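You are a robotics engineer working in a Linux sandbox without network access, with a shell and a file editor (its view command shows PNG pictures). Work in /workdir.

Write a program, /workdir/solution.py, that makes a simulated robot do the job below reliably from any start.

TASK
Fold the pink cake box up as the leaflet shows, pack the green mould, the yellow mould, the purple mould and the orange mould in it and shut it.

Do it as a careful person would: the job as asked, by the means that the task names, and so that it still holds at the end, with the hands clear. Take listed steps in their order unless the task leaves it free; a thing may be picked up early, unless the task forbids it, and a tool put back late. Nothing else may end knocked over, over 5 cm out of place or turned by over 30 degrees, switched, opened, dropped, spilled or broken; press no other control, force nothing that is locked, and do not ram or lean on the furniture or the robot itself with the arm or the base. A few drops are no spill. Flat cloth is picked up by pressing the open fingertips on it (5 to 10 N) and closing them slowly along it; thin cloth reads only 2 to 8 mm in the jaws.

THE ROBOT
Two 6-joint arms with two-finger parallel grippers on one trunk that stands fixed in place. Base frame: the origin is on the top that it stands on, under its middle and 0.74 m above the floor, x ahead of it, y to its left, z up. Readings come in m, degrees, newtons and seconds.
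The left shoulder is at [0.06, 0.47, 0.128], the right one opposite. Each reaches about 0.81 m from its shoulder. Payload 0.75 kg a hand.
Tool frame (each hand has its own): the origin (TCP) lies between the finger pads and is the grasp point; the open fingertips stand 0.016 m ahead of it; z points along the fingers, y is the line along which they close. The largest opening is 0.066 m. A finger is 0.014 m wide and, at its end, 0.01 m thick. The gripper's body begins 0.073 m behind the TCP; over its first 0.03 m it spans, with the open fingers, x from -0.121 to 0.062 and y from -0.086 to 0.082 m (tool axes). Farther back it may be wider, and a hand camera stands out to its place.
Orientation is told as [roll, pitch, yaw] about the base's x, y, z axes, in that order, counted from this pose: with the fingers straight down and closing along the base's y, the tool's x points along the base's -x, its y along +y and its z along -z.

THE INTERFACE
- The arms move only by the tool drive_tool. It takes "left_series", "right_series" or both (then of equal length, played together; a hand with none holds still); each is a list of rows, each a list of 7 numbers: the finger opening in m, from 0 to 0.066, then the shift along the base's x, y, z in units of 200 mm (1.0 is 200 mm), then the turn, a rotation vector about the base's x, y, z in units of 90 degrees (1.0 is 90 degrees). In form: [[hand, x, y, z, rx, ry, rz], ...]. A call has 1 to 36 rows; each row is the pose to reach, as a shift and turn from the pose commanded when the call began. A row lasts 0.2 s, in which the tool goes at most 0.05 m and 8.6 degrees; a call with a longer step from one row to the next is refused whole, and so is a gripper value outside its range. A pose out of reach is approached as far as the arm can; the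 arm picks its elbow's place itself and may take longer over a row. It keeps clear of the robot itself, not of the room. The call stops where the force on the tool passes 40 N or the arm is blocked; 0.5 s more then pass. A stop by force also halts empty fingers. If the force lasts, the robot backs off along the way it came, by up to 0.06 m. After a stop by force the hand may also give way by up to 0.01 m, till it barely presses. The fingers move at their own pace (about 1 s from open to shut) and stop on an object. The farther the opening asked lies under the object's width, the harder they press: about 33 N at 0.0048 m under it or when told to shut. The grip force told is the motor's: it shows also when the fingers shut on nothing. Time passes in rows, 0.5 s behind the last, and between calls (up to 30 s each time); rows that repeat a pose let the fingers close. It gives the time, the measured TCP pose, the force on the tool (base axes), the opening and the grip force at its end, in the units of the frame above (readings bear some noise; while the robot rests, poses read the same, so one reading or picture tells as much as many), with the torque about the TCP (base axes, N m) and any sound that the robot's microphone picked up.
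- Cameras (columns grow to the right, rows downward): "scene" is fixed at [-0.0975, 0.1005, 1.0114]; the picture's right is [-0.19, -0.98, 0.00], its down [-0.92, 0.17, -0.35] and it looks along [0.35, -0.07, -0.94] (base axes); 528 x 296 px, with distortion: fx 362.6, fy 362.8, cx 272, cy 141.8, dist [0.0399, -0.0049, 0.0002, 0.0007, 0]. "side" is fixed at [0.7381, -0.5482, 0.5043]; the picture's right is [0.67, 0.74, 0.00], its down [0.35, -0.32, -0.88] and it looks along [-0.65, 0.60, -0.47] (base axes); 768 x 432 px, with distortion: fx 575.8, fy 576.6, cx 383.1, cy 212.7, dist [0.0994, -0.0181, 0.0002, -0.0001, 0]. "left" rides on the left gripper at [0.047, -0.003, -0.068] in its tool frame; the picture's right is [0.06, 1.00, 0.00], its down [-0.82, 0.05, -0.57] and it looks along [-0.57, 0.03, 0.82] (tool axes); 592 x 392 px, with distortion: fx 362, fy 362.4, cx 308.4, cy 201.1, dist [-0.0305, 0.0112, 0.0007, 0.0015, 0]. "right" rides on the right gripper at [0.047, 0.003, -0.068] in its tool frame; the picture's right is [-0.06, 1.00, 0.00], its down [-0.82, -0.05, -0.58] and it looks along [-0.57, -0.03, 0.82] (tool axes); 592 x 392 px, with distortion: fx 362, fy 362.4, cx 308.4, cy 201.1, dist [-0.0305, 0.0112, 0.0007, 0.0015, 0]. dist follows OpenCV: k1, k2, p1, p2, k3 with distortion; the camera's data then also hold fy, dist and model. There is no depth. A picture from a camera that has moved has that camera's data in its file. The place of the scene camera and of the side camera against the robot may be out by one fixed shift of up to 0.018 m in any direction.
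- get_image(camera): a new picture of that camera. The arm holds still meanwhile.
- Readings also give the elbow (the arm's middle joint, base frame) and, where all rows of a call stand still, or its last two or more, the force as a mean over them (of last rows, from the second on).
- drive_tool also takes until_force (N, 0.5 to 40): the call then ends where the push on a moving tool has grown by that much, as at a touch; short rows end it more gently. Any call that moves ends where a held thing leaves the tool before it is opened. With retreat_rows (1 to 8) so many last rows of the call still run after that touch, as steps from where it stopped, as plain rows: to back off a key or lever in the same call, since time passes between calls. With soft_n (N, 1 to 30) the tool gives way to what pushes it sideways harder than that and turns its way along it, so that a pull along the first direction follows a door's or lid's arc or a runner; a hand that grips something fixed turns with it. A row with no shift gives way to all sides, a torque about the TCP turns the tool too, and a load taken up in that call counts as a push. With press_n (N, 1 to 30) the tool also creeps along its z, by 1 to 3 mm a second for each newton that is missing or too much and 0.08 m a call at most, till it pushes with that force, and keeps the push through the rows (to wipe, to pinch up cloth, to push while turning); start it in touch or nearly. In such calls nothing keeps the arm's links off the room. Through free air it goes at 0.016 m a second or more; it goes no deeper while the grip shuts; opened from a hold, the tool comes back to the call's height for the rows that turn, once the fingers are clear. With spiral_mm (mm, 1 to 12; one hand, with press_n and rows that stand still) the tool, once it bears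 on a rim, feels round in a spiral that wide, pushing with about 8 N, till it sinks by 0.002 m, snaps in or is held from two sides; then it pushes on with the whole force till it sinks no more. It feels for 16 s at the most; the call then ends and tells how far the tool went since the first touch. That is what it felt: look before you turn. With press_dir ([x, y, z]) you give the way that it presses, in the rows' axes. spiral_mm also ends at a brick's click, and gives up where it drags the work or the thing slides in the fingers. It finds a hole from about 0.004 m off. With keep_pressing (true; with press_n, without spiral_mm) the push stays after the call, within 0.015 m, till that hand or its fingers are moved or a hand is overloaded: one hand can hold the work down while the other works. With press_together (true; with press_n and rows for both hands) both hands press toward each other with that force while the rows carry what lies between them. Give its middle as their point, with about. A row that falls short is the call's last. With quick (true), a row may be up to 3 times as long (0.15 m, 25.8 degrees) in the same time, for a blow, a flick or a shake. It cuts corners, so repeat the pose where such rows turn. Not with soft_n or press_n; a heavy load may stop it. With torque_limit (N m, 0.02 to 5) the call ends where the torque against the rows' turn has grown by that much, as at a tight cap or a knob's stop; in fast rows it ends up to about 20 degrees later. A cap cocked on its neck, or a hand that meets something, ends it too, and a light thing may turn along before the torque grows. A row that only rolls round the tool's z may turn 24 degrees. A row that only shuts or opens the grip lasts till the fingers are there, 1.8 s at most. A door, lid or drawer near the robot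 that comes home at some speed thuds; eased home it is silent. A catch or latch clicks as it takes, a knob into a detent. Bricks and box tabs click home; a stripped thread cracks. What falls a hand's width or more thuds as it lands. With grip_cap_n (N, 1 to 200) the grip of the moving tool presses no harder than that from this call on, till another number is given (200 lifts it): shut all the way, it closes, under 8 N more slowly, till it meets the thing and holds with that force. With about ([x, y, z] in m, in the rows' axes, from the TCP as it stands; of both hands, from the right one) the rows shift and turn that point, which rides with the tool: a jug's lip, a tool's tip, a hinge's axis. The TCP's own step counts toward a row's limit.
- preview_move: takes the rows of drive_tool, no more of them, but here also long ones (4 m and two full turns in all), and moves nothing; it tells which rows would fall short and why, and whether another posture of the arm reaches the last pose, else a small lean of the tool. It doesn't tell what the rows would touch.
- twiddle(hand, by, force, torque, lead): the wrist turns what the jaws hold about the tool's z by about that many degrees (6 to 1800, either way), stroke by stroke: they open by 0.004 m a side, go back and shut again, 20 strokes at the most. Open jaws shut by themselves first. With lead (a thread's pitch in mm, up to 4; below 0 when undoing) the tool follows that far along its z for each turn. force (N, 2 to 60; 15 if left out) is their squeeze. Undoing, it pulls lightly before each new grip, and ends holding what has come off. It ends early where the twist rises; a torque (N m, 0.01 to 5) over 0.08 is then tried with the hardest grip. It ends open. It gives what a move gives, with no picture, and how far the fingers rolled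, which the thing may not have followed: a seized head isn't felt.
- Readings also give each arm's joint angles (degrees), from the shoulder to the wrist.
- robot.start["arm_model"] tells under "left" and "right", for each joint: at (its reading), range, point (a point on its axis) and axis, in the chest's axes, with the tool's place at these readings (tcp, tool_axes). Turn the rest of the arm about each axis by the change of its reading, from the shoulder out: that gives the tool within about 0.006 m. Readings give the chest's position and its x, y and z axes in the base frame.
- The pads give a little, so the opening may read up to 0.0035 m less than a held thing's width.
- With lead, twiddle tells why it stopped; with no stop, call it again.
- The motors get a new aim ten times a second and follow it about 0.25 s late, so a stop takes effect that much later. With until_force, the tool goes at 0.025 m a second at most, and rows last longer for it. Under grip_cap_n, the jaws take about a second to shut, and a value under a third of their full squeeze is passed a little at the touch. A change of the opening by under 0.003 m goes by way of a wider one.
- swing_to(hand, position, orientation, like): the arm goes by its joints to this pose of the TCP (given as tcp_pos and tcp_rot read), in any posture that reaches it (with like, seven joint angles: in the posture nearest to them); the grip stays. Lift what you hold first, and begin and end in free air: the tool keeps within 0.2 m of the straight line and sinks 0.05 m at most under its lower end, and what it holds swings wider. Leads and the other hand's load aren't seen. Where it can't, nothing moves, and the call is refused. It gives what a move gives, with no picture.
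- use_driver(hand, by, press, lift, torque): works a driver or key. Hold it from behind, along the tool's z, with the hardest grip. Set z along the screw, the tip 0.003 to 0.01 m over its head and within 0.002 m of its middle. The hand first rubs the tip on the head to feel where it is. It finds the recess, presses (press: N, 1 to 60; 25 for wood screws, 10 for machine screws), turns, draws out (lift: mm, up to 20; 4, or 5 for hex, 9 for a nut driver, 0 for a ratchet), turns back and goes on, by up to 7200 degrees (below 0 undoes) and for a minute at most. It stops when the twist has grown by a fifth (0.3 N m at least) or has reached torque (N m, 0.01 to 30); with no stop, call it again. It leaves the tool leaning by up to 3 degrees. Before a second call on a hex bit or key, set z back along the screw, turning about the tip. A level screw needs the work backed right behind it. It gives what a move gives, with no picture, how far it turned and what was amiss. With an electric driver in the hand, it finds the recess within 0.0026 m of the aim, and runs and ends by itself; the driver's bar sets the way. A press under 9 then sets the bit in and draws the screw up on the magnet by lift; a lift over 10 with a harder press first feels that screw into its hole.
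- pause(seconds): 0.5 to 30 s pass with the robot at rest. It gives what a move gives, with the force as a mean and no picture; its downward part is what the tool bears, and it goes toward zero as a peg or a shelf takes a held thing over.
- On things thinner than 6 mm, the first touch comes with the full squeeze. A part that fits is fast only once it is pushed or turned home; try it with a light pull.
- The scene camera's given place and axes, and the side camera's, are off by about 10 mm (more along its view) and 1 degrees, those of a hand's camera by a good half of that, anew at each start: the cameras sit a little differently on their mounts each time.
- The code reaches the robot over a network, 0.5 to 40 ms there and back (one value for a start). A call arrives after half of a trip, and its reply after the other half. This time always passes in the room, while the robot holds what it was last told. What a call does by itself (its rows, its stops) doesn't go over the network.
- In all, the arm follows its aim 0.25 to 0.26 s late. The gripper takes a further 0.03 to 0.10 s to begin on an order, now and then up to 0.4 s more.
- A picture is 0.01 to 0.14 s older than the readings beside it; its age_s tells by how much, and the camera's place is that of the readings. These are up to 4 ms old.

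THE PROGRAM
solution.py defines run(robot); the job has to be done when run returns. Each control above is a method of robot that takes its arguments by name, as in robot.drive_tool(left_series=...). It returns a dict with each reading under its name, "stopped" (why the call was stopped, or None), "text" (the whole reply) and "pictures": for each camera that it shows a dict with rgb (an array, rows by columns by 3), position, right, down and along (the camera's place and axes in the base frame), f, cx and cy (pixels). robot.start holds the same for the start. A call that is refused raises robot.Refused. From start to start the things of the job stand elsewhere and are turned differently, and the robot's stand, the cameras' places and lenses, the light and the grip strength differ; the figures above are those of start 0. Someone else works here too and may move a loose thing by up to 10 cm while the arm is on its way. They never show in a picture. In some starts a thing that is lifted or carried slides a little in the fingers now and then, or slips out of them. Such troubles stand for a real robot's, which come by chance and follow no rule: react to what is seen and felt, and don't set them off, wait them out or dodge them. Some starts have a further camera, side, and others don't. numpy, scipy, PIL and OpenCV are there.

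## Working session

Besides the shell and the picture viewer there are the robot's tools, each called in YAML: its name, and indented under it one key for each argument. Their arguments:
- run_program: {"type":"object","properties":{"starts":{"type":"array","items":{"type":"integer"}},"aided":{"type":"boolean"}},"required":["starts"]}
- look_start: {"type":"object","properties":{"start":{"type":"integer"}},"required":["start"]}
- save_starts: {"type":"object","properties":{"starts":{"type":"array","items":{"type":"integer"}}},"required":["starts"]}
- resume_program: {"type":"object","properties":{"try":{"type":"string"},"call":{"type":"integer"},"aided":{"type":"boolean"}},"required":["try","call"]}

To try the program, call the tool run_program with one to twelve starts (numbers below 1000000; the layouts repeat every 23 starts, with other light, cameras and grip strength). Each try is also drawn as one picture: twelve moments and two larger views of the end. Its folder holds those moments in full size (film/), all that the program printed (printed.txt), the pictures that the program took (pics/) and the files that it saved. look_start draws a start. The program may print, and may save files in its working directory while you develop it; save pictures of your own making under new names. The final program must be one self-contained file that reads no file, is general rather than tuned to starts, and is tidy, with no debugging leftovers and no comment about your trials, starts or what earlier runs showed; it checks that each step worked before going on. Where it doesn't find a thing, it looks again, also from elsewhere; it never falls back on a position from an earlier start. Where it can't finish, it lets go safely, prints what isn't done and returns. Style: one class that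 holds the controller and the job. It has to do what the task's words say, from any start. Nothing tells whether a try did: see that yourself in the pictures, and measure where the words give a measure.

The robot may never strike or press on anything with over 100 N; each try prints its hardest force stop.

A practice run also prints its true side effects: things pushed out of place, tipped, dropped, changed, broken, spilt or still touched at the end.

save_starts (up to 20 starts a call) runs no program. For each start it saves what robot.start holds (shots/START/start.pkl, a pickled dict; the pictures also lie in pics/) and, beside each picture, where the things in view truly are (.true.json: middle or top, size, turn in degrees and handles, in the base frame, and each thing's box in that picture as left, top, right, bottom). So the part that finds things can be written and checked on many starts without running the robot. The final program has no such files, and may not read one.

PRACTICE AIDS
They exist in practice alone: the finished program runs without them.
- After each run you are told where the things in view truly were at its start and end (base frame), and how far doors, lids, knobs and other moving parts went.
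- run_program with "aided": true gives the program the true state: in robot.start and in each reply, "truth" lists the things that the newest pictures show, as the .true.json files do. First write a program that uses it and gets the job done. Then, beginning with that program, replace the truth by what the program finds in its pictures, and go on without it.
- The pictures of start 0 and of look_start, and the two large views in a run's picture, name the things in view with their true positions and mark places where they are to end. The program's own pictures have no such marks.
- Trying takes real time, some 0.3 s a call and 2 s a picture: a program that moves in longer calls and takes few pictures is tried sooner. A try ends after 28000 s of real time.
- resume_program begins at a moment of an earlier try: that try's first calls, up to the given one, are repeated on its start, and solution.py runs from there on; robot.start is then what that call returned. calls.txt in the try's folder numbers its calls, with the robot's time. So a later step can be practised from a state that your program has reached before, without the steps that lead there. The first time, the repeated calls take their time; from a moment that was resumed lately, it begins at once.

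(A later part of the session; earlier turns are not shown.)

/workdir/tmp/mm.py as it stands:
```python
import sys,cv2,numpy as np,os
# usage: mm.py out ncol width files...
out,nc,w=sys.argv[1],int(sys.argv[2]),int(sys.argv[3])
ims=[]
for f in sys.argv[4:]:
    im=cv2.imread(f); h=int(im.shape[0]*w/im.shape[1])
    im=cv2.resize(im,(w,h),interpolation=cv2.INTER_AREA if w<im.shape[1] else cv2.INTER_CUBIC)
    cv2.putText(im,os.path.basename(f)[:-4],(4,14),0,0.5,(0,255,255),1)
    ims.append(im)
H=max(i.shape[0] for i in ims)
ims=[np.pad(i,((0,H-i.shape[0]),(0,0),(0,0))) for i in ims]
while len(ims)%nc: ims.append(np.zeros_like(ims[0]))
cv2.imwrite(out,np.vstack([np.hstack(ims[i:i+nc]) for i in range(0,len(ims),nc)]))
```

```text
truly, parts that move: pink cake box left front ear turns from 90 (shut) to 0 (open) degrees: -0 at the start, -26.4 to 159.3 on the way, 89.5 at the end; pink cake box left inner wall turns from 90 (shut) to 0 (open) degrees: 0 at the start, 0 to 110.6 on the way, 92.4 at the end; pink cake box left wall top turns from 90 (shut) to 0 (open) degrees: 0 at the start, 0 to 98.5 on the way, 86.8 at the end; pink cake box left outer wall turns from 90 (shut) to 0 (open) degrees: -0 at the start, -0 to 90.8 on the way, 89.5 at the end; pink cake box left back ear turns from 90 (shut) to 0 (open) degrees: 0 at the start, -38.3 to 144.7 on the way, 89.5 at the end; pink cake box front wall turns from 90 (shut) to 0 (open) degrees: -0 at the start, -0 to 147.4 on the way, 88.5 at the end; pink cake box left lid wing turns from 90 (shut) to 0 (open) degrees: 0 at the start, 0 to 155.9 on the way, 92.1 at the end; pink cake box back wall turns from 90 (shut) to 0 (open) degrees: -0 at the start, -0.1 to 156 on the way, 91.4 at the end
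The box is packed and shut.

start 584: the program ran to its end; ended at 1004 s after 403 calls; force stops 0; side effects: none; picture: runs/087_start584/film.png
truly, at the start (base frame, m): pink cake box middle [0.29, 0.056, 0.002], turned 105.0 degrees; mould middle [0.124, 0.333, 0.021], turned -166.0 degrees; pink cake box inside top [0.287, 0.055, 0.003], turned 105.0 degrees; mould middle [0.042, 0.313, 0.021], turned -159.0 degrees; mould middle [0.143, 0.251, 0.021], turned -152.0 degrees; mould middle [0.062, 0.231, 0.021], turned -145.0 degrees; pink cake box right inner wall middle [0.239, 0.248, 0.002], turned to 0.0 degrees (shut 90.0, open 0.0); pink cake box right wall top middle [0.247, 0.218, 0.002], turned to -0.0 degrees (shut 90.0, open 0.0); pink cake box right front ear middle [0.335, 0.201, 0.002], turned to -0.0 degrees (shut 90.0, open 0.0); small white board middle [0.093, 0.282, 0.005], turned -166.0 degrees; pink cake box left inner wall middle [0.342, -0.136, 0.002], turned to -0.0 degrees (shut 90.0, open 0.0); pink cake box right outer wall middle [0.255, 0.188, 0.002], turned to -0.0 degrees (shut 90.0, open 0.0); pink cake box left wall top middle [0.334, -0.106, 0.002], turned to -0.0 degrees (shut 90.0, open 0.0); pink cake box right back ear middle [0.179, 0.159, 0.002], turned to 0.0 degrees (shut 90.0, open 0.0); pink cake box left outer wall middle [0.326, -0.076, 0.002], turned to -0.0 degrees (shut 90.0, open 0.0)
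truly, at the end (base frame, m): pink cake box middle [0.257, 0.024, 0.002], turned 91.0 degrees; mould middle [0.242, -0.038, 0.013], turned -110.0 degrees; pink cake box inside top [0.253, 0.024, 0.003], turned 91.0 degrees; mould middle [0.242, 0.005, 0.013], turned -103.0 degrees; mould middle [0.242, 0.049, 0.013], turned -141.0 degrees; mould middle [0.242, 0.095, 0.013], turned -153.0 degrees; pink cake box right wall top middle [0.254, 0.129, 0.058], turned to 84.7 degrees (shut 90.0, open 0.0); pink cake box right front ear middle [0.285, 0.13, 0.029], turned to 89.5 degrees (shut 90.0, open 0.0); pink cake box right outer wall middle [0.254, 0.133, 0.03], turned to 89.5 degrees (shut 90.0, open 0.0); small white board middle [0.092, 0.282, 0.005], turned -167.0 degrees; pink cake box right inner wall middle [0.254, 0.126, 0.031], turned to 94.6 degrees (shut 90.0, open 0.0); pink cake box right lid wing middle [0.254, 0.121, 0.035], turned to 91.8 degrees (shut 90.0, open 0.0); pink cake box right back ear middle [0.224, 0.129, 0.028], turned to 89.5 degrees (shut 90.0, open 0.0); pink cake box left wall top middle [0.259, -0.081, 0.058], turned to 86.1 degrees (shut 90.0, open 0.0); pink cake box left front ear middle [0.29, -0.08, 0.029], turned to 89.5 degrees (shut 90.0, open 0.0); pink cake box left outer wall middle [0.259, -0.084, 0.03], turned to 89.5 degrees (shut 90.0, open 0.0)
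truly, parts that move: pink cake box right inner wall turns from 90 (shut) to 0 (open) degrees: 0 at the start, 0 to 112.2 on the way, 94.6 at the end; pink cake box right wall top turns from 90 (shut) to 0 (open) degrees: -0 at the start, -0 to 98.2 on the way, 84.7 at the end; pink cake box right front ear turns from 90 (shut) to 0 (open) degrees: -0 at the start, -27.8 to 159 on the way, 89.5 at the end; pink cake box left inner wall turns from 90 (shut) to 0 (open) degrees: -0 at the start, -0 to 111.8 on the way, 93.2 at the end; pink cake box right outer wall turns from 90 (shut) to 0 (open) degrees: -0 at the start, -0 to 90.7 on the way, 89.5 at the end; pink cake box left wall top turns from 90 (shut) to 0 (open) degrees: -0 at the start, -0 to 98.4 on the way, 86.1 at the end; pink cake box right back ear turns from 90 (shut) to 0 (open) degrees: 0 at the start, -55.4 to 145.1 on the way, 89.5 at the end; pink cake box left outer wall turns from 90 (shut) to 0 (open) degrees: -0 at the start, -0 to 90.9 on the way, 89.5 at the end
The box is packed and shut.

start 587: the program ran to its end; ended at 561 s after 190 calls; force stops 2, the hardest at 40 N; side effects: cake box flap is still touched; cake box right inner is still touched; picture: runs/087_start587/film.png
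truly, at the start (base frame, m): pink cake box middle [0.156, -0.022, 0.002], turned 106.0 degrees; mould middle [0.108, 0.334, 0.021], turned 173.0 degrees; pink cake box inside top [0.152, -0.023, 0.003], turned 106.0 degrees; mould middle [0.024, 0.344, 0.021], turned -180.0 degrees; mould middle [0.098, 0.251, 0.021], turned -173.0 degrees; mould middle [0.014, 0.261, 0.021], turned -166.0 degrees; small white board middle [0.061, 0.298, 0.006], turned 173.0 degrees; pink cake box left inner wall middle [0.209, -0.214, 0.002], turned to -0.0 degrees (shut 90.0, open 0.0); pink cake box left wall top middle [0.201, -0.184, 0.002], turned to -0.0 degrees (shut 90.0, open 0.0)
truly, at the end (base frame, m): pink cake box middle [0.426, 0.445, 0.061], turned -115.0 degrees; mould middle [0.107, 0.333, 0.02], turned 172.0 degrees; pink cake box inside top [0.423, 0.444, 0.058], turned -115.0 degrees; mould middle [0.024, 0.344, 0.02], turned 179.0 degrees; mould middle [0.096, 0.249, 0.02], turned -174.0 degrees; mould middle [0.013, 0.261, 0.02], turned -167.0 degrees; pink cake box right inner wall middle [0.341, 0.363, 0.193], turned to -1.4 degrees (shut 90.0, open 0.0); pink cake box right wall top middle [0.357, 0.362, 0.167], turned to 0.7 degrees (shut 90.0, open 0.0); pink cake box right outer wall middle [0.373, 0.361, 0.14], turned to -53.7 degrees (shut 90.0, open 0.0); pink cake box right front ear middle [0.432, 0.341, 0.111], turned to 90.5 degrees (shut 90.0, open 0.0); pink cake box right back ear middle [0.313, 0.362, 0.066], turned to 82.3 degrees (shut 90.0, open 0.0); pink cake box right lid wing middle [0.238, 0.4, 0.09], turned to 0.8 degrees (shut 90.0, open 0.0); pink cake box back wall middle [0.354, 0.459, 0.032], turned to -32.1 degrees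 (shut 90.0, open 0.0); pink cake box front wall middle [0.488, 0.424, 0.073], turned to 75.5 degrees (shut 90.0, open 0.0); pink cake box lid middle [0.281, 0.492, 0.031], turned to -5.2 degrees (shut 90.0, open 0.0); pink cake box tuck flap middle [0.213, 0.527, 0.037], turned to -12.4 degrees (shut 90.0, open 0.0)
truly, parts that move: pink cake box left inner wall turns from 90 (shut) to 0 (open) degrees: -0 at the start, -0 to 2.4 on the way, 2 at the end; pink cake box left wall top turns from 90 (shut) to 0 (open) degrees: -0 at the start, -0 to 2.8 on the way, 2.1 at the end; pink cake box left outer wall turns from 90 (shut) to 0 (open) degrees: -0 at the start, -0 to 13.5 on the way, 2.8 at the end; pink cake box left front ear turns from 90 (shut) to 0 (open) degrees: 0 at the start, -27.1 to 168.8 on the way, 59.4 at the end; pink cake box left back ear turns from 90 (shut) to 0 (open) degrees: 0 at the start, -37.9 to 145.3 on the way, 81.5 at the end; pink cake box left lid wing turns from 90 (shut) to 0 (open) degrees: 0 at the start, 0 to 0.7 on the way, 0.6 at the end; pink cake box right front ear turns from 90 (shut) to 0 (open) degrees: -0 at the start, -27.1 to 160.4 on the way, 90.5 at the end; pink cake box right inner wall turns from 90 (shut) to 0 (open) degrees: -0 at the start, -60 to 9.4 on the way, -1.4 at the end
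Trouble with getting the side flap+ raised: stopped in row 18 (left hand): the force on the tool passed its limit at 40 N (the readings are from after the stop); the commanded pose is now the measured one
Trouble with letting go: stopped in row 2 (left hand): the force on the tool passed its limit at 40 N (the readings are from after the stop); the commanded pose is now the measured one
Trouble with going on: the box was not recognised
Not done: the side flap+ raised, the side flap- raised, the side wall- locked, the side wall+ locked, the green mould packed, the yellow mould packed, the purple mould packed, the orange mould packed, the tuck flap folded, the wing+ folded, the wing- folded, the lid shut.

start 588: the program ran to its end; ended at 1005 s after 400 calls; force stops 0; side effects: none; picture: runs/087_start588/film.png
truly, at the start (base frame, m): pink cake box middle [0.189, -0.049, 0.002], turned 67.0 degrees; mould middle [0.214, 0.351, 0.02], turned -142.0 degrees; pink cake box inside top [0.185, -0.047, 0.003], turned 67.0 degrees; mould middle [0.148, 0.299, 0.02], turned -135.0 degrees; mould middle [0.266, 0.285, 0.02], turned -128.0 degrees; mould middle [0.2, 0.233, 0.02], turned -121.0 degrees; pink cake box right front ear middle [0.314, 0.037, 0.002], turned to -0.0 degrees (shut 90.0, open 0.0); pink cake box front wall middle [0.264, -0.081, 0.002], turned to -0.0 degrees (shut 90.0, open 0.0); pink cake box right outer wall middle [0.243, 0.076, 0.002], turned to -0.0 degrees (shut 90.0, open 0.0); pink cake box right wall top middle [0.256, 0.105, 0.002], turned to 0.0 degrees (shut 90.0, open 0.0); pink cake box right inner wall middle [0.268, 0.133, 0.002], turned to 0.0 degrees (shut 90.0, open 0.0); pink cake box right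 back ear middle [0.166, 0.101, 0.002], turned to 0.0 degrees (shut 90.0, open 0.0); pink cake box back wall middle [0.113, -0.016, 0.002], turned to -0.0 degrees (shut 90.0, open 0.0); pink cake box left front ear middle [0.212, -0.199, 0.002], turned to -0.0 degrees (shut 90.0, open 0.0); pink cake box left outer wall middle [0.134, -0.174, 0.002], turned to -0.0 degrees (shut 90.0, open 0.0); small white board middle [0.207, 0.292, 0.005], turned -142.0 degrees
truly, at the end (base frame, m): pink cake box middle [0.259, 0.027, 0.002], turned 90.0 degrees; mould middle [0.243, -0.035, 0.013], turned -150.0 degrees; pink cake box inside top [0.255, 0.027, 0.003], turned 90.0 degrees; mould middle [0.245, 0.008, 0.013], turned -139.0 degrees; mould middle [0.247, 0.052, 0.013], turned -127.0 degrees; mould middle [0.243, 0.096, 0.013], turned -148.0 degrees; small white board middle [0.207, 0.292, 0.005], turned -142.0 degrees; pink cake box right wall top middle [0.259, 0.132, 0.058], turned to 84.7 degrees (shut 90.0, open 0.0); pink cake box right front ear middle [0.29, 0.132, 0.029], turned to 89.5 degrees (shut 90.0, open 0.0); pink cake box right outer wall middle [0.259, 0.136, 0.03], turned to 89.5 degrees (shut 90.0, open 0.0); pink cake box right inner wall middle [0.259, 0.129, 0.031], turned to 94.6 degrees (shut 90.0, open 0.0); pink cake box right lid wing middle [0.259, 0.125, 0.035], turned to 88.8 degrees (shut 90.0, open 0.0); pink cake box right back ear middle [0.229, 0.132, 0.028], turned to 89.5 degrees (shut 90.0, open 0.0); pink cake box left wall top middle [0.258, -0.078, 0.058], turned to 85.6 degrees (shut 90.0, open 0.0); pink cake box left front ear middle [0.29, -0.078, 0.029], turned to 89.5 degrees (shut 90.0, open 0.0); pink cake box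 left outer wall middle [0.258, -0.081, 0.03], turned to 89.5 degrees (shut 90.0, open 0.0)
truly, parts that move: pink cake box right front ear turns from 90 (shut) to 0 (open) degrees: -0 at the start, -26.3 to 155.2 on the way, 89.5 at the end; pink cake box front wall turns from 90 (shut) to 0 (open) degrees: -0 at the start, -0 to 147.3 on the way, 88.2 at the end; pink cake box right outer wall turns from 90 (shut) to 0 (open) degrees: -0 at the start, -0 to 90.7 on the way, 89.5 at the end; pink cake box right wall top turns from 90 (shut) to 0 (open) degrees: 0 at the start, 0 to 98.4 on the way, 84.7 at the end; pink cake box right inner wall turns from 90 (shut) to 0 (open) degrees: 0 at the start, 0 to 112 on the way, 94.6 at the end; pink cake box right back ear turns from 90 (shut) to 0 (open) degrees: 0 at the start, -58.9 to 145.7 on the way, 89.5 at the end; pink cake box back wall turns from 90 (shut) to 0 (open) degrees: -0 at the start, -0.2 to 156.4 on the way, 91.4 at the end; pink cake box left front ear turns from 90 (shut) to 0 (open) degrees: -0 at the start, -26.3 to 157.2 on the way, 89.5 at the end
The box is packed and shut.

start 591: the program ran to its end; ended at 1022 s after 400 calls; force stops 0; side effects: none; picture: runs/087_start591/film.png
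truly, at the start (base frame, m): pink cake box middle [0.166, -0.018, 0.002], turned 71.0 degrees; mould middle [0.0, 0.26, 0.02], turned -27.0 degrees; pink cake box inside top [0.163, -0.016, 0.003], turned 71.0 degrees; mould middle [0.074, 0.221, 0.02], turned -20.0 degrees; mould middle [0.039, 0.334, 0.02], turned -13.0 degrees; mould middle [0.113, 0.296, 0.02], turned -6.0 degrees; pink cake box right inner wall middle [0.231, 0.17, 0.002], turned to 0.0 degrees (shut 90.0, open 0.0); pink cake box right wall top middle [0.221, 0.141, 0.002], turned to 0.0 degrees (shut 90.0, open 0.0); small white board middle [0.057, 0.278, 0.005], turned -27.0 degrees; pink cake box right outer wall middle [0.211, 0.111, 0.002], turned to -0.0 degrees (shut 90.0, open 0.0); pink cake box right front ear middle [0.285, 0.077, 0.002], turned to -0.0 degrees (shut 90.0, open 0.0); pink cake box right back ear middle [0.132, 0.13, 0.002], turned to 0.0 degrees (shut 90.0, open 0.0); pink cake box left front ear middle [0.201, -0.165, 0.002], turned to -0.0 degrees (shut 90.0, open 0.0); pink cake box right lid wing middle [0.051, 0.147, 0.002], turned to 0.0 degrees (shut 90.0, open 0.0); pink cake box left inner wall middle [0.102, -0.205, 0.002], turned to 0.0 degrees (shut 90.0, open 0.0)
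truly, at the end (base frame, m): pink cake box middle [0.265, 0.021, 0.002], turned 89.0 degrees; mould middle [0.249, -0.042, 0.013], turned 63.0 degrees; pink cake box inside top [0.261, 0.021, 0.003], turned 89.0 degrees; mould middle [0.25, 0.001, 0.013], turned -20.0 degrees; mould middle [0.252, 0.044, 0.013], turned 77.0 degrees; mould middle [0.254, 0.09, 0.013], turned 22.0 degrees; pink cake box right wall top middle [0.267, 0.126, 0.058], turned to 84.7 degrees (shut 90.0, open 0.0); pink cake box right front ear middle [0.298, 0.125, 0.029], turned to 89.5 degrees (shut 90.0, open 0.0); pink cake box right outer wall middle [0.267, 0.13, 0.03], turned to 89.5 degrees (shut 90.0, open 0.0); pink cake box right inner wall middle [0.267, 0.123, 0.031], turned to 94.7 degrees (shut 90.0, open 0.0); pink cake box right lid wing middle [0.266, 0.118, 0.035], turned to 90.8 degrees (shut 90.0, open 0.0); pink cake box right back ear middle [0.237, 0.127, 0.028], turned to 89.5 degrees (shut 90.0, open 0.0); pink cake box left wall top middle [0.262, -0.084, 0.058], turned to 86.0 degrees (shut 90.0, open 0.0); small white board middle [0.054, 0.278, 0.005], turned -28.0 degrees; pink cake box left front ear middle [0.294, -0.085, 0.029], turned to 89.5 degrees (shut 90.0, open 0.0); pink cake box left outer wall middle [0.262, -0.087, 0.03], turned to 89.5 degrees (shut 90.0, open 0.0)
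truly, parts that move: pink cake box right inner wall turns from 90 (shut) to 0 (open) degrees: 0 at the start, 0 to 112.3 on the way, 94.7 at the end; pink cake box right wall top turns from 90 (shut) to 0 (open) degrees: 0 at the start, 0 to 98.1 on the way, 84.7 at the end; pink cake box right outer wall turns from 90 (shut) to 0 (open) degrees: -0 at the start, -0 to 90.6 on the way, 89.5 at the end; pink cake box right front ear turns from 90 (shut) to 0 (open) degrees: -0 at the start, -27.8 to 155.2 on the way, 89.5 at the end; pink cake box right back ear turns from 90 (shut) to 0 (open) degrees: 0 at the start, -58.8 to 145.5 on the way, 89.5 at the end; pink cake box left front ear turns from 90 (shut) to 0 (open) degrees: -0 at the start, -27.8 to 158.4 on the way, 89.5 at the end; pink cake box right lid wing turns from 90 (shut) to 0 (open) degrees: 0 at the start, 0 to 156.9 on the way, 90.8 at the end; pink cake box left inner wall turns from 90 (shut) to 0 (open) degrees: 0 at the start, 0 to 112.1 on the way, 93.6 at the end
The box is packed and shut.

start 593: the program ran to its end; ended at 1061 s after 414 calls; force stops 0; side effects: none; picture: runs/087_start593/film.png
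truly, at the start (base frame, m): pink cake box middle [0.268, 0.026, 0.002], turned 77.0 degrees; mould middle [0.207, 0.257, 0.02], turned 83.0 degrees; pink cake box inside top [0.264, 0.027, 0.003], turned 77.0 degrees; mould middle [0.218, 0.34, 0.02], turned 90.0 degrees; mould middle [0.124, 0.267, 0.02], turned 97.0 degrees; mould middle [0.134, 0.351, 0.02], turned 104.0 degrees; pink cake box front wall middle [0.348, 0.007, 0.002], turned to -0.0 degrees (shut 90.0, open 0.0); pink cake box back wall middle [0.188, 0.045, 0.002], turned to -0.0 degrees (shut 90.0, open 0.0); pink cake box left outer wall middle [0.237, -0.107, 0.002], turned to -0.0 degrees (shut 90.0, open 0.0); pink cake box left front ear middle [0.317, -0.118, 0.002], turned to -0.0 degrees (shut 90.0, open 0.0); pink cake box left wall top middle [0.229, -0.137, 0.002], turned to 0.0 degrees (shut 90.0, open 0.0); pink cake box left back ear middle [0.16, -0.081, 0.002], turned to 0.0 degrees (shut 90.0, open 0.0); pink cake box right outer wall middle [0.299, 0.159, 0.002], turned to -0.0 degrees (shut 90.0, open 0.0); pink cake box right front ear middle [0.376, 0.132, 0.002], turned to -0.0 degrees (shut 90.0, open 0.0); pink cake box right back ear middle [0.219, 0.17, 0.002], turned to 0.0 degrees (shut 90.0, open 0.0); pink cake box left inner wall middle [0.222, -0.167, 0.002], turned to 0.0 degrees (shut 90.0, open 0.0)
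truly, at the end (base frame, m): pink cake box middle [0.264, 0.021, 0.002], turned 89.0 degrees; mould middle [0.248, -0.042, 0.013], turned 77.0 degrees; pink cake box inside top [0.26, 0.021, 0.003], turned 89.0 degrees; mould middle [0.248, 0.002, 0.013], turned 87.0 degrees; mould middle [0.251, 0.045, 0.013], turned 98.0 degrees; mould middle [0.251, 0.092, 0.013], turned 135.0 degrees; small white board middle [0.171, 0.304, 0.005], turned 83.0 degrees; pink cake box right wall top middle [0.265, 0.126, 0.058], turned to 85.0 degrees (shut 90.0, open 0.0); pink cake box right front ear middle [0.296, 0.126, 0.029], turned to 89.5 degrees (shut 90.0, open 0.0); pink cake box right outer wall middle [0.265, 0.13, 0.03], turned to 89.5 degrees (shut 90.0, open 0.0); pink cake box right inner wall middle [0.265, 0.122, 0.031], turned to 94.2 degrees (shut 90.0, open 0.0); pink cake box right lid wing middle [0.265, 0.118, 0.035], turned to 90.8 degrees (shut 90.0, open 0.0); pink cake box right back ear middle [0.235, 0.126, 0.028], turned to 89.5 degrees (shut 90.0, open 0.0); pink cake box left wall top middle [0.263, -0.084, 0.058], turned to 85.8 degrees (shut 90.0, open 0.0); pink cake box left front ear middle [0.294, -0.084, 0.029], turned to 89.5 degrees (shut 90.0, open 0.0); pink cake box left outer wall middle [0.263, -0.088, 0.03], turned to 89.5 degrees (shut 90.0, open 0.0)
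truly, parts that move: pink cake box front wall turns from 90 (shut) to 0 (open) degrees: -0 at the start, -0 to 147.6 on the way, 88.4 at the end; pink cake box back wall turns from 90 (shut) to 0 (open) degrees: -0 at the start, -0.3 to 154.1 on the way, 91.4 at the end; pink cake box left outer wall turns from 90 (shut) to 0 (open) degrees: -0 at the start, -0 to 90.8 on the way, 89.5 at the end; pink cake box left front ear turns from 90 (shut) to 0 (open) degrees: -0 at the start, -26.9 to 158 on the way, 89.5 at the end; pink cake box left wall top turns from 90 (shut) to 0 (open) degrees: 0 at the start, 0 to 98.6 on the way, 85.8 at the end; pink cake box left back ear turns from 90 (shut) to 0 (open) degrees: 0 at the start, -33.6 to 142.3 on the way, 89.5 at the end; pink cake box right outer wall turns from 90 (shut) to 0 (open) degrees: -0 at the start, -0 to 90.6 on the way, 89.5 at the end; pink cake box right front ear turns from 90 (shut) to 0 (open) degrees: -0 at the start, -26.9 to 154.3 on the way, 89.5 at the end
Trouble with getting the yellow mould packed: the yellow mould is no longer where it was
The box is packed and shut.

start 595: the program ran to its end; ended at 1084 s after 405 calls; force stops 0; side effects: none; picture: runs/087_start595/film.png
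truly, at the start (base frame, m): pink cake box middle [0.209, -0.101, 0.002], turned 81.0 degrees; mould middle [0.012, 0.239, 0.02], turned -82.0 degrees; pink cake box inside top [0.205, -0.1, 0.003], turned 81.0 degrees; mould middle [0.024, 0.156, 0.02], turned -75.0 degrees; mould middle [0.095, 0.251, 0.02], turned -68.0 degrees; mould middle [0.107, 0.168, 0.02], turned -61.0 degrees; pink cake box left front ear middle [0.269, -0.24, 0.002], turned to -0.0 degrees (shut 90.0, open 0.0); pink cake box left inner wall middle [0.179, -0.297, 0.002], turned to 0.0 degrees (shut 90.0, open 0.0); pink cake box left wall top middle [0.184, -0.267, 0.002], turned to 0.0 degrees (shut 90.0, open 0.0); pink cake box left outer wall middle [0.188, -0.236, 0.002], turned to -0.0 degrees (shut 90.0, open 0.0); pink cake box right inner wall middle [0.239, 0.095, 0.002], turned to 0.0 degrees (shut 90.0, open 0.0); pink cake box right wall top middle [0.235, 0.065, 0.002], turned to 0.0 degrees (shut 90.0, open 0.0); small white board middle [0.06, 0.204, 0.005], turned -82.0 degrees; pink cake box front wall middle [0.29, -0.113, 0.002], turned to -0.0 degrees (shut 90.0, open 0.0); pink cake box left back ear middle [0.11, -0.216, 0.002], turned to 0.0 degrees (shut 90.0, open 0.0); pink cake box right outer wall middle [0.23, 0.034, 0.002], turned to -0.0 degrees (shut 90.0, open 0.0)
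truly, at the end (base frame, m): pink cake box middle [0.257, 0.026, 0.002], turned 90.0 degrees; mould middle [0.241, -0.039, 0.013], turned -17.0 degrees; pink cake box inside top [0.253, 0.026, 0.003], turned 90.0 degrees; mould middle [0.249, 0.003, 0.013], turned -18.0 degrees; mould middle [0.244, 0.049, 0.013], turned -73.0 degrees; mould middle [0.243, 0.092, 0.013], turned -141.0 degrees; pink cake box right wall top middle [0.257, 0.131, 0.058], turned to 85.8 degrees (shut 90.0, open 0.0); pink cake box right front ear middle [0.288, 0.131, 0.029], turned to 89.5 degrees (shut 90.0, open 0.0); pink cake box right outer wall middle [0.257, 0.134, 0.03], turned to 89.5 degrees (shut 90.0, open 0.0); pink cake box right inner wall middle [0.257, 0.127, 0.031], turned to 93.4 degrees (shut 90.0, open 0.0); pink cake box right lid wing middle [0.257, 0.123, 0.035], turned to 88.9 degrees (shut 90.0, open 0.0); pink cake box right back ear middle [0.227, 0.131, 0.028], turned to 89.5 degrees (shut 90.0, open 0.0); pink cake box left wall top middle [0.256, -0.08, 0.058], turned to 84.7 degrees (shut 90.0, open 0.0); pink cake box left front ear middle [0.287, -0.08, 0.029], turned to 89.5 degrees (shut 90.0, open 0.0); pink cake box left outer wall middle [0.256, -0.083, 0.03], turned to 89.5 degrees (shut 90.0, open 0.0); pink cake box left inner wall middle [0.256, -0.076, 0.031], turned to 94.5 degrees (shut 90.0, open 0.0)
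truly, parts that move: pink cake box left front ear turns from 90 (shut) to 0 (open) degrees: -0 at the start, -27 to 157.1 on the way, 89.5 at the end; pink cake box left inner wall turns from 90 (shut) to 0 (open) degrees: 0 at the start, 0 to 111.4 on the way, 94.5 at the end; pink cake box left wall top turns from 90 (shut) to 0 (open) degrees: 0 at the start, 0 to 98.8 on the way, 84.7 at the end; pink cake box left outer wall turns from 90 (shut) to 0 (open) degrees: -0 at the start, -1.1 to 90.9 on the way, 89.5 at the end; pink cake box right inner wall turns from 90 (shut) to 0 (open) degrees: 0 at the start, 0 to 111.7 on the way, 93.4 at the end; pink cake box right wall top turns from 90 (shut) to 0 (open) degrees: 0 at the start, 0 to 98.8 on the way, 85.8 at the end; pink cake box front wall turns from 90 (shut) to 0 (open) degrees: -0 at the start, -0 to 147.6 on the way, 88 at the end; pink cake box left back ear turns from 90 (shut) to 0 (open) degrees: 0 at the start, -37.9 to 145.1 on the way, 89.5 at the end
Trouble with getting the purple mould packed: the purple mould is no longer where it was
The box is packed and shut.
```

```bash
cd /workdir; ls runs/087_start587/film; ls runs/087_start587/pics | grep png | tail -24 | tr '\n' ' '; tail -45 runs/087_start587/calls.txt | tr '\n' ';'; sed -n 1325,1385p solution.py
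```

```text
00_0s.png
01_24s.png
02_49s.png
03_105s.png
04_135s.png
05_176s.png
06_224s.png
07_274s.png
08_322s.png
09_423s.png
10_497s.png
11_561s.png
125_scene.png 133_right.png 134_scene.png 141_right.png 142_scene.png 149_right.png 150_scene.png 162_left.png 163_scene.png 170_left.png 171_scene.png 177_left.png 178_scene.png 181_left.png 182_scene.png 204_left.png 206_right.png 207_scene.png 210_left.png 212_right.png 213_scene.png 215_left.png 217_right.png 218_scene.png 146 418.1 s pause;147 420.0 s drive_tool;148 423.3 s drive_tool;149 423.3 s get_image;150 423.4 s get_image;151 427.1 s drive_tool;152 428.5 s drive_tool;153 428.5 s get_image;154 428.6 s get_image;155 433.0 s drive_tool;156 434.9 s drive_tool;157 436.2 s drive_tool;158 438.4 s drive_tool;159 442.5 s drive_tool;160 443.2 s swing_to;161 444.0 s swing_to;162 448.9 s drive_tool;163 449.8 s drive_tool;164 450.8 s drive_tool;165 451.9 s drive_tool;166 452.6 s swing_to;167 453.4 s swing_to;168 454.4 s drive_tool;169 455.8 s drive_tool;170 456.7 s drive_tool;171 457.6 s drive_tool;172 460.8 s drive_tool;173 463.4 s drive_tool;174 467.0 s drive_tool;175 467.0 s get_image;176 470.1 s drive_tool;177 470.1 s get_image;178 470.2 s get_image;179 496.6 s drive_tool;180 496.6 s get_image;181 498.8 s drive_tool;182 498.8 s get_image;183 498.9 s get_image;184 520.4 s drive_tool;185 520.4 s get_image;186 524.8 s drive_tool;187 524.8 s get_image;188 524.8 s get_image;189 557.4 s drive_tool;190 560.6 s drive_tool;                azimuth, lean, r = (np.interp(angle, (-40, 0, 50, 100, 150), np.resize(v, 5))
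                                    for v in (azimuths, leans, radii))
                axes = self.turned(tilt(k * azimuth, lean, 180 - k * azimuth))
                ways.append(self.tangent(name, 83 if front else -83, k * (105 + r), axes, {name: angle}))
            return [moved(ways[0], self.turned((0 if front else -8, 0, 45))), *ways, backed(ways[-1], 45)]

        choices = [(0, 12, 34), (40, 16, 34), (55, 24, 34)] if front else [
            ((a, min(a - 12, 78), 50, 28, 5), (lean, max(lean - 3, 42), 42, 36, 34), (42, 42, 40, 36, 35))
            for a, lean in ((84, 49), (88, 46), (90, 53), (78, 52), (98, 42), (108, 38))]
        ways = self.choose(hand, plan, choices, touch=[name], room=9, skip=3)
        self.travel(hand, ways[0])
        self.move(hand, *ways[1:len(inward) + 1], speed=70)
        self.wait(3)
        self.move(hand, *ways[len(inward) + 1:], speed=100)
        self.est[name] = 85
        self.look(flaps=[name])

    @staticmethod
    def on_flap(outer, top, inner, distance):
        """Out and up of a point on the inner wall's outer face, for these angles of the three creases."""
        headings = outer, outer + top, outer + top + inner, outer + top + inner - 90
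        lengths = 56.1, 6.8, distance, 1.5
        return np.dot(lengths, cos(headings)), 1.5 + np.dot(lengths, sin(headings))

    def raise_side(self, k):
        """Tip the box so that a finger gets under a side flap, and bend the flap up.

        The fingers lie flatter than the flap, so that its edge cannot catch on their back.
        """
        hand, names = HAND[k], side_wall(k)
        holder = OTHER[hand]
        self.steady(holder, *((72, -90) if k > 0 else (50, 0)))

        def plan(flat, stance):
            at = partial(self.across(stance[0], 108.2 * k, 90 * k, k), lean=stance[1] * k)

            def under(outer, top):
                r, z = self.on_flap(outer, top, top, np.interp(outer, (40, 55, 90), (35, 33, 28)))
                pitch = np.clip(outer + 2 * top - 160, flat, -10)
                return at(r + 10 * cos(pitch), z + 10 * sin(pitch), pitch)

            return [at(135, 43, flat), at(86, 43, flat), *[under(a, .35 * a) for a in span(22, 90, 10)],
                    under(90, 45), at(20, 85, -10), at(65, 90, -10), at(70, 125, -10)]

        ways = self.choose(hand, plan, product((-55, -47), ((8, 12), (8, 20), (15, 12))), touch=names)
        self.travel(hand, ways[0])
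        held = self.aim(holder)
        rest, angle = (110, 17) if self.est['outer' + SIGN[-k]] > 25 else (229, 13)
        up = [moved(held, 0), *swung(held, self.on_box(0, -k * rest, 0), self.turned(X), k * angle)]
        self.move(holder, *up, moved(up[-1], 8 * Z))
        self.check_grip(holder, 1, 'the front wall')
        self.move(hand, ways[1])
        self.move(holder, *up[::-1], held._replace(push=1.5 * held.push))
        self.move(hand, *ways[2:-3], speed=60)
        self.move(hand, *ways[-3:], speed=120)
        self.move(holder, held)
        self.est.update(zip(names, (45, 31, 3)))
        self.look()

    def roll_side(self, k):
        """Stand the outer wall up, roll the inner wall over the ears and press its tabs home."""
```

View /workdir/runs/087_start587/film.png

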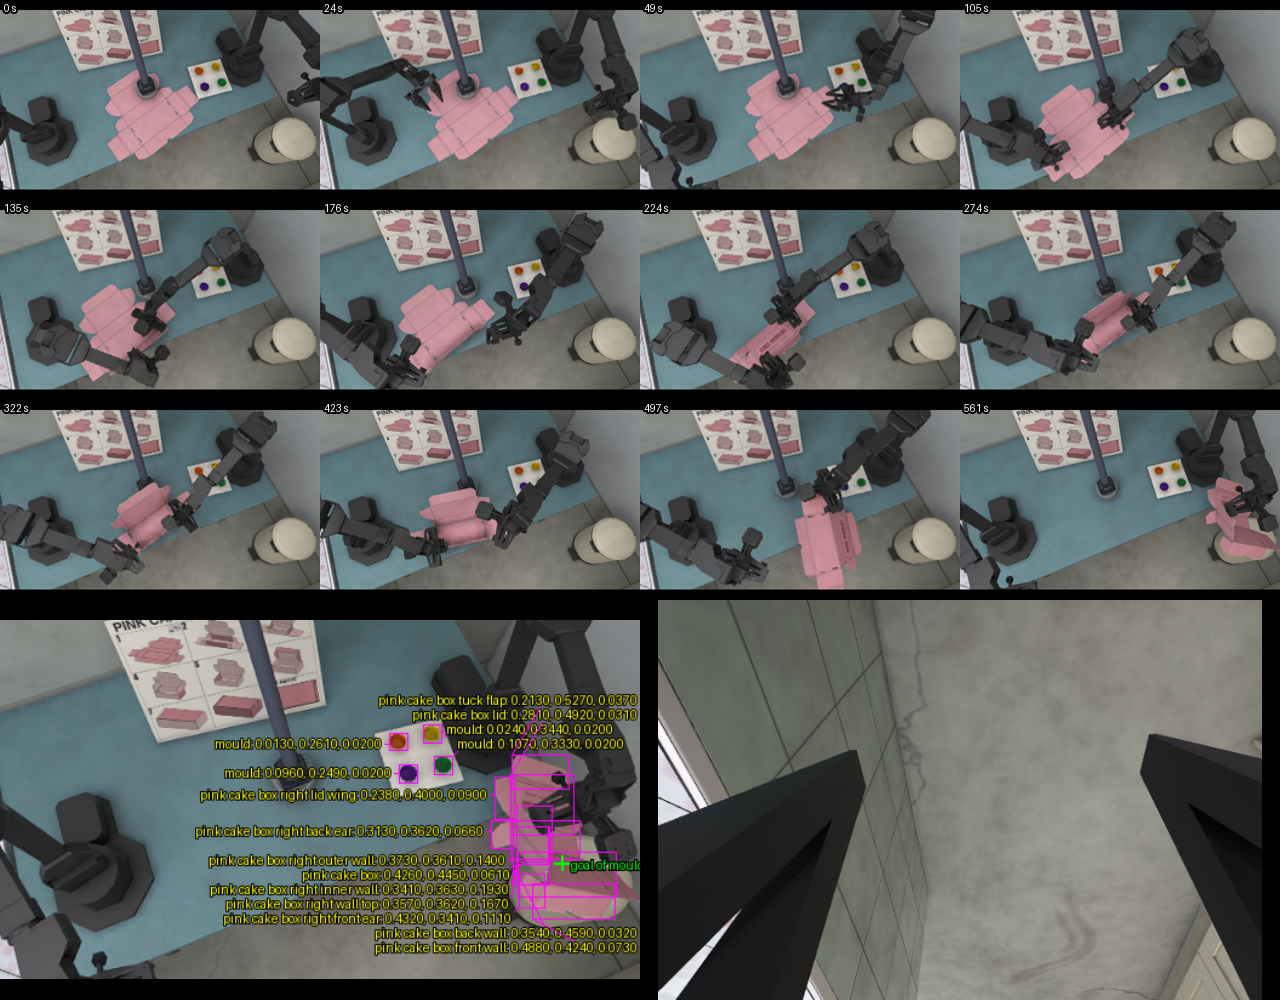

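```bash
cd /workdir; P=runs/087_start587/pics; python3 tmp/mm.py tmp/m587.png 3 592 $P/181_left.png $P/182_scene.png $P/204_left.png $P/206_right.png $P/207_scene.png $P/210_left.png $P/212_right.png $P/213_scene.png $P/215_left.png; sed -n 360,500p solution.py
```

```text
        """The way point at which the hand is meant to be now."""
        return Way(*self.tool(hand, self.joints[hand]), self.gap[hand], self.push[hand])

    def motor(self, hand, q, trend, push):
        """The joints to command so that the soft arm truly stands at q and exerts a force."""
        tip, _, points, lines = self.chain(hand, q)
        weight = self.weight(hand, q)
        return (q - self.vector(hand + ' joints') - .16 * weight
                + (FRICTION + .052 * abs(weight)) * trend
                + np.cross(lines, tip - points) @ push / 1000 / STIFFNESS)

    def tcp(self, hand, q):
        tip, axes = self.tool(hand, q, true=False)
        return tip - TIP * axes[:, 2], axes

    # ---- Motion

    def call(self, control, **arguments):
        self.reading = getattr(self.robot, control)(**arguments)
        self.clicks += self.reading['text'].count('click')
        return self.reading['stopped']

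    def wait(self, seconds):
        self.call('pause', seconds=seconds)

    def settle(self, hand):
        """Give up the aim, and go on from where the arm has got to."""
        self.joints[hand], self.trend[hand], self.push[hand] = self.true_joints(hand), np.zeros(6), 0 * Z

    def anchor(self, hand):
        """Rows are relative to the last command, so set that to a known pose."""
        q = self.motor(hand, self.joints[hand], self.trend[hand], self.push[hand])
        place, axes = self.command[hand] = self.tcp(hand, q)
        angles = Rotation.from_matrix(axes @ DOWN).as_euler('xyz', degrees=True)
        try:
            for _ in range(3):
                if not self.call('swing_to', hand=hand, position=(place / 1000).tolist(),
                                 orientation=angles.tolist(), like=np.insert(q, 2, 0).tolist()):
                    break
            self.anchored.add(hand)
        except self.robot.Refused:
            self.command[hand] = self.tcp(hand, self.read_joints(hand))
            self.settle(hand)
            self.anchored.discard(hand)

    def play(self, tracks, **options):
        """Drive the hands along tracks of equal length, made of joints, opening and force."""
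        rows = {h: [] for h in tracks}
        for h, track in tracks.items():
            if h not in self.anchored:
                self.anchor(h)
            self.active = h
            self.trail[h] += [(self.joints[h], self.gap[h], self.push[h]), *track]
            last, trend = self.joints[h], self.trend[h]
            for q, gap, push in track:
                last, trend = q, np.clip(trend + (q - last) / .1, -1, 1)
                rows[h].append((self.tcp(h, self.motor(h, q, trend, push)), gap, q, trend, push))
        done, total = 0, len(track)
        while done < total:
            series = {h + '_series': [[float(np.clip(gap, 0, OPEN)) / 1000,
                                       *((place - self.command[h][0]) / 200).tolist(),
                                       *(between(self.command[h][1], axes) / 90).tolist()]
                                      for (place, axes), gap, *_ in rows[h][done:done + 36]]
                      for h in rows}
            stop = self.call('drive_tool', **series, **options)
            row = re.search(r'row (\d+)', stop or '')
            done = min(total, done + (max(1, int(row[1])) if row else 36))
            blocked = stop and 'left the tool' not in stop
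            for h in rows:
                reached = rows[h][done - 1]
                self.command[h], self.gap[h], self.joints[h], self.trend[h], self.push[h] = reached
                if blocked:
                    self.settle(h)
            if stop or 'out of reach' in self.reading['text']:
                for h in sorted(SIDE, key=lambda h: h not in rows):
                    self.anchor(h)
            if blocked:
                raise RuntimeError(stop)

    def track(self, hand, ways, speed):
        """Joints, opening and force for each row along straight lines between way points."""
        last, q, track = self.aim(hand), self.joints[hand], []
        for way in ways:
            shift, rotation = way.tip - last.tip, between(last.axes, way.axes)
            wider, harder = way.gap - last.gap, way.push - last.push
            rows = max(norm(shift) / (.2 * speed), norm(rotation) / 7, abs(wider) / 12, norm(harder) / 5)
            count = max(1, int(np.ceil(rows)))
            for u in np.arange(1, count + 1) / count:
                step = Way(last.tip + u * shift, spin(u * rotation) @ last.axes)
                q = self.within(hand, self.solve(hand, step, q))
                track.append((q, last.gap + u * wider, last.push + u * harder))
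            last = way
        return track

    def move(self, hand, *ways, speed=80, rest=0):
        """Go straight from way point to way point; `speed` is in mm/s and `rest` in rows."""
        track = self.track(hand, ways, speed)
        self.play({hand: track + track[-1:] * rest})

    def move_both(self, ways, speed):
        """Move both hands so that they pass their way points at the same time."""
        tracks = {h: [] for h in SIDE}
        saved = dict(self.joints), dict(self.gap), dict(self.push)
        for pair in zip(ways[LEFT], ways[RIGHT]):
            parts = {h: self.track(h, [way], speed) for h, way in zip(SIDE, pair)}
            count = max(map(len, parts.values()))
            for h, (*_, end) in parts.items():
                begin = self.joints[h], self.gap[h], self.push[h]
                tracks[h] += zip(*[line(a, b, count + 1)[1:] for a, b in zip(begin, end)])
                self.joints[h], self.gap[h], self.push[h] = end
        self.joints, self.gap, self.push = saved
        self.play(tracks)

    def withdraw(self, hand, distance, gap):
        """Open the fingers and draw them back along their length."""
        way = self.aim(hand)._replace(gap=gap)
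        self.move(hand, way)
        self.move(hand, backed(way, distance), speed=150)

    def retrace(self, hand):
        """Go back the way that the hand came since it was last in free air or at rest."""
        trail, self.trail[hand] = self.trail[hand], []
        if trail:
            nearest = np.argmin([norm(q - self.joints[hand]) for q, _, _ in trail])
            self.play({hand: [(q, gap, 0 * Z) for q, gap, _ in trail[nearest::-1]]}, quick=True)
            self.trail[hand] = []

    def lift(self, hand, height):
        way = self.aim(hand)
        self.move(hand, moved(way, 0), moved(way, height * Z), speed=60)

    # ---- Planning

    def clearance(self, hand, q, gap, skip=0, touch=(), alone=False):
        """The arm's distance from the nearest obstacle that it is not meant to touch."""
        tip, axes, joints, _ = self.chain(hand, q)
        load = tip + self.load[hand] @ axes.T
        points, whole = (np.r_[hand_points(tip, axes, gap, n), load] for n in (skip, 0))
        forearm, (x, _, z) = line(joints[2], joints[3], 12), points.T
        leaflet = min(self.edge, 380) - 430
        gaps = [np.hypot((x - self.edge).clip(0), z.clip(0)).min(),
```

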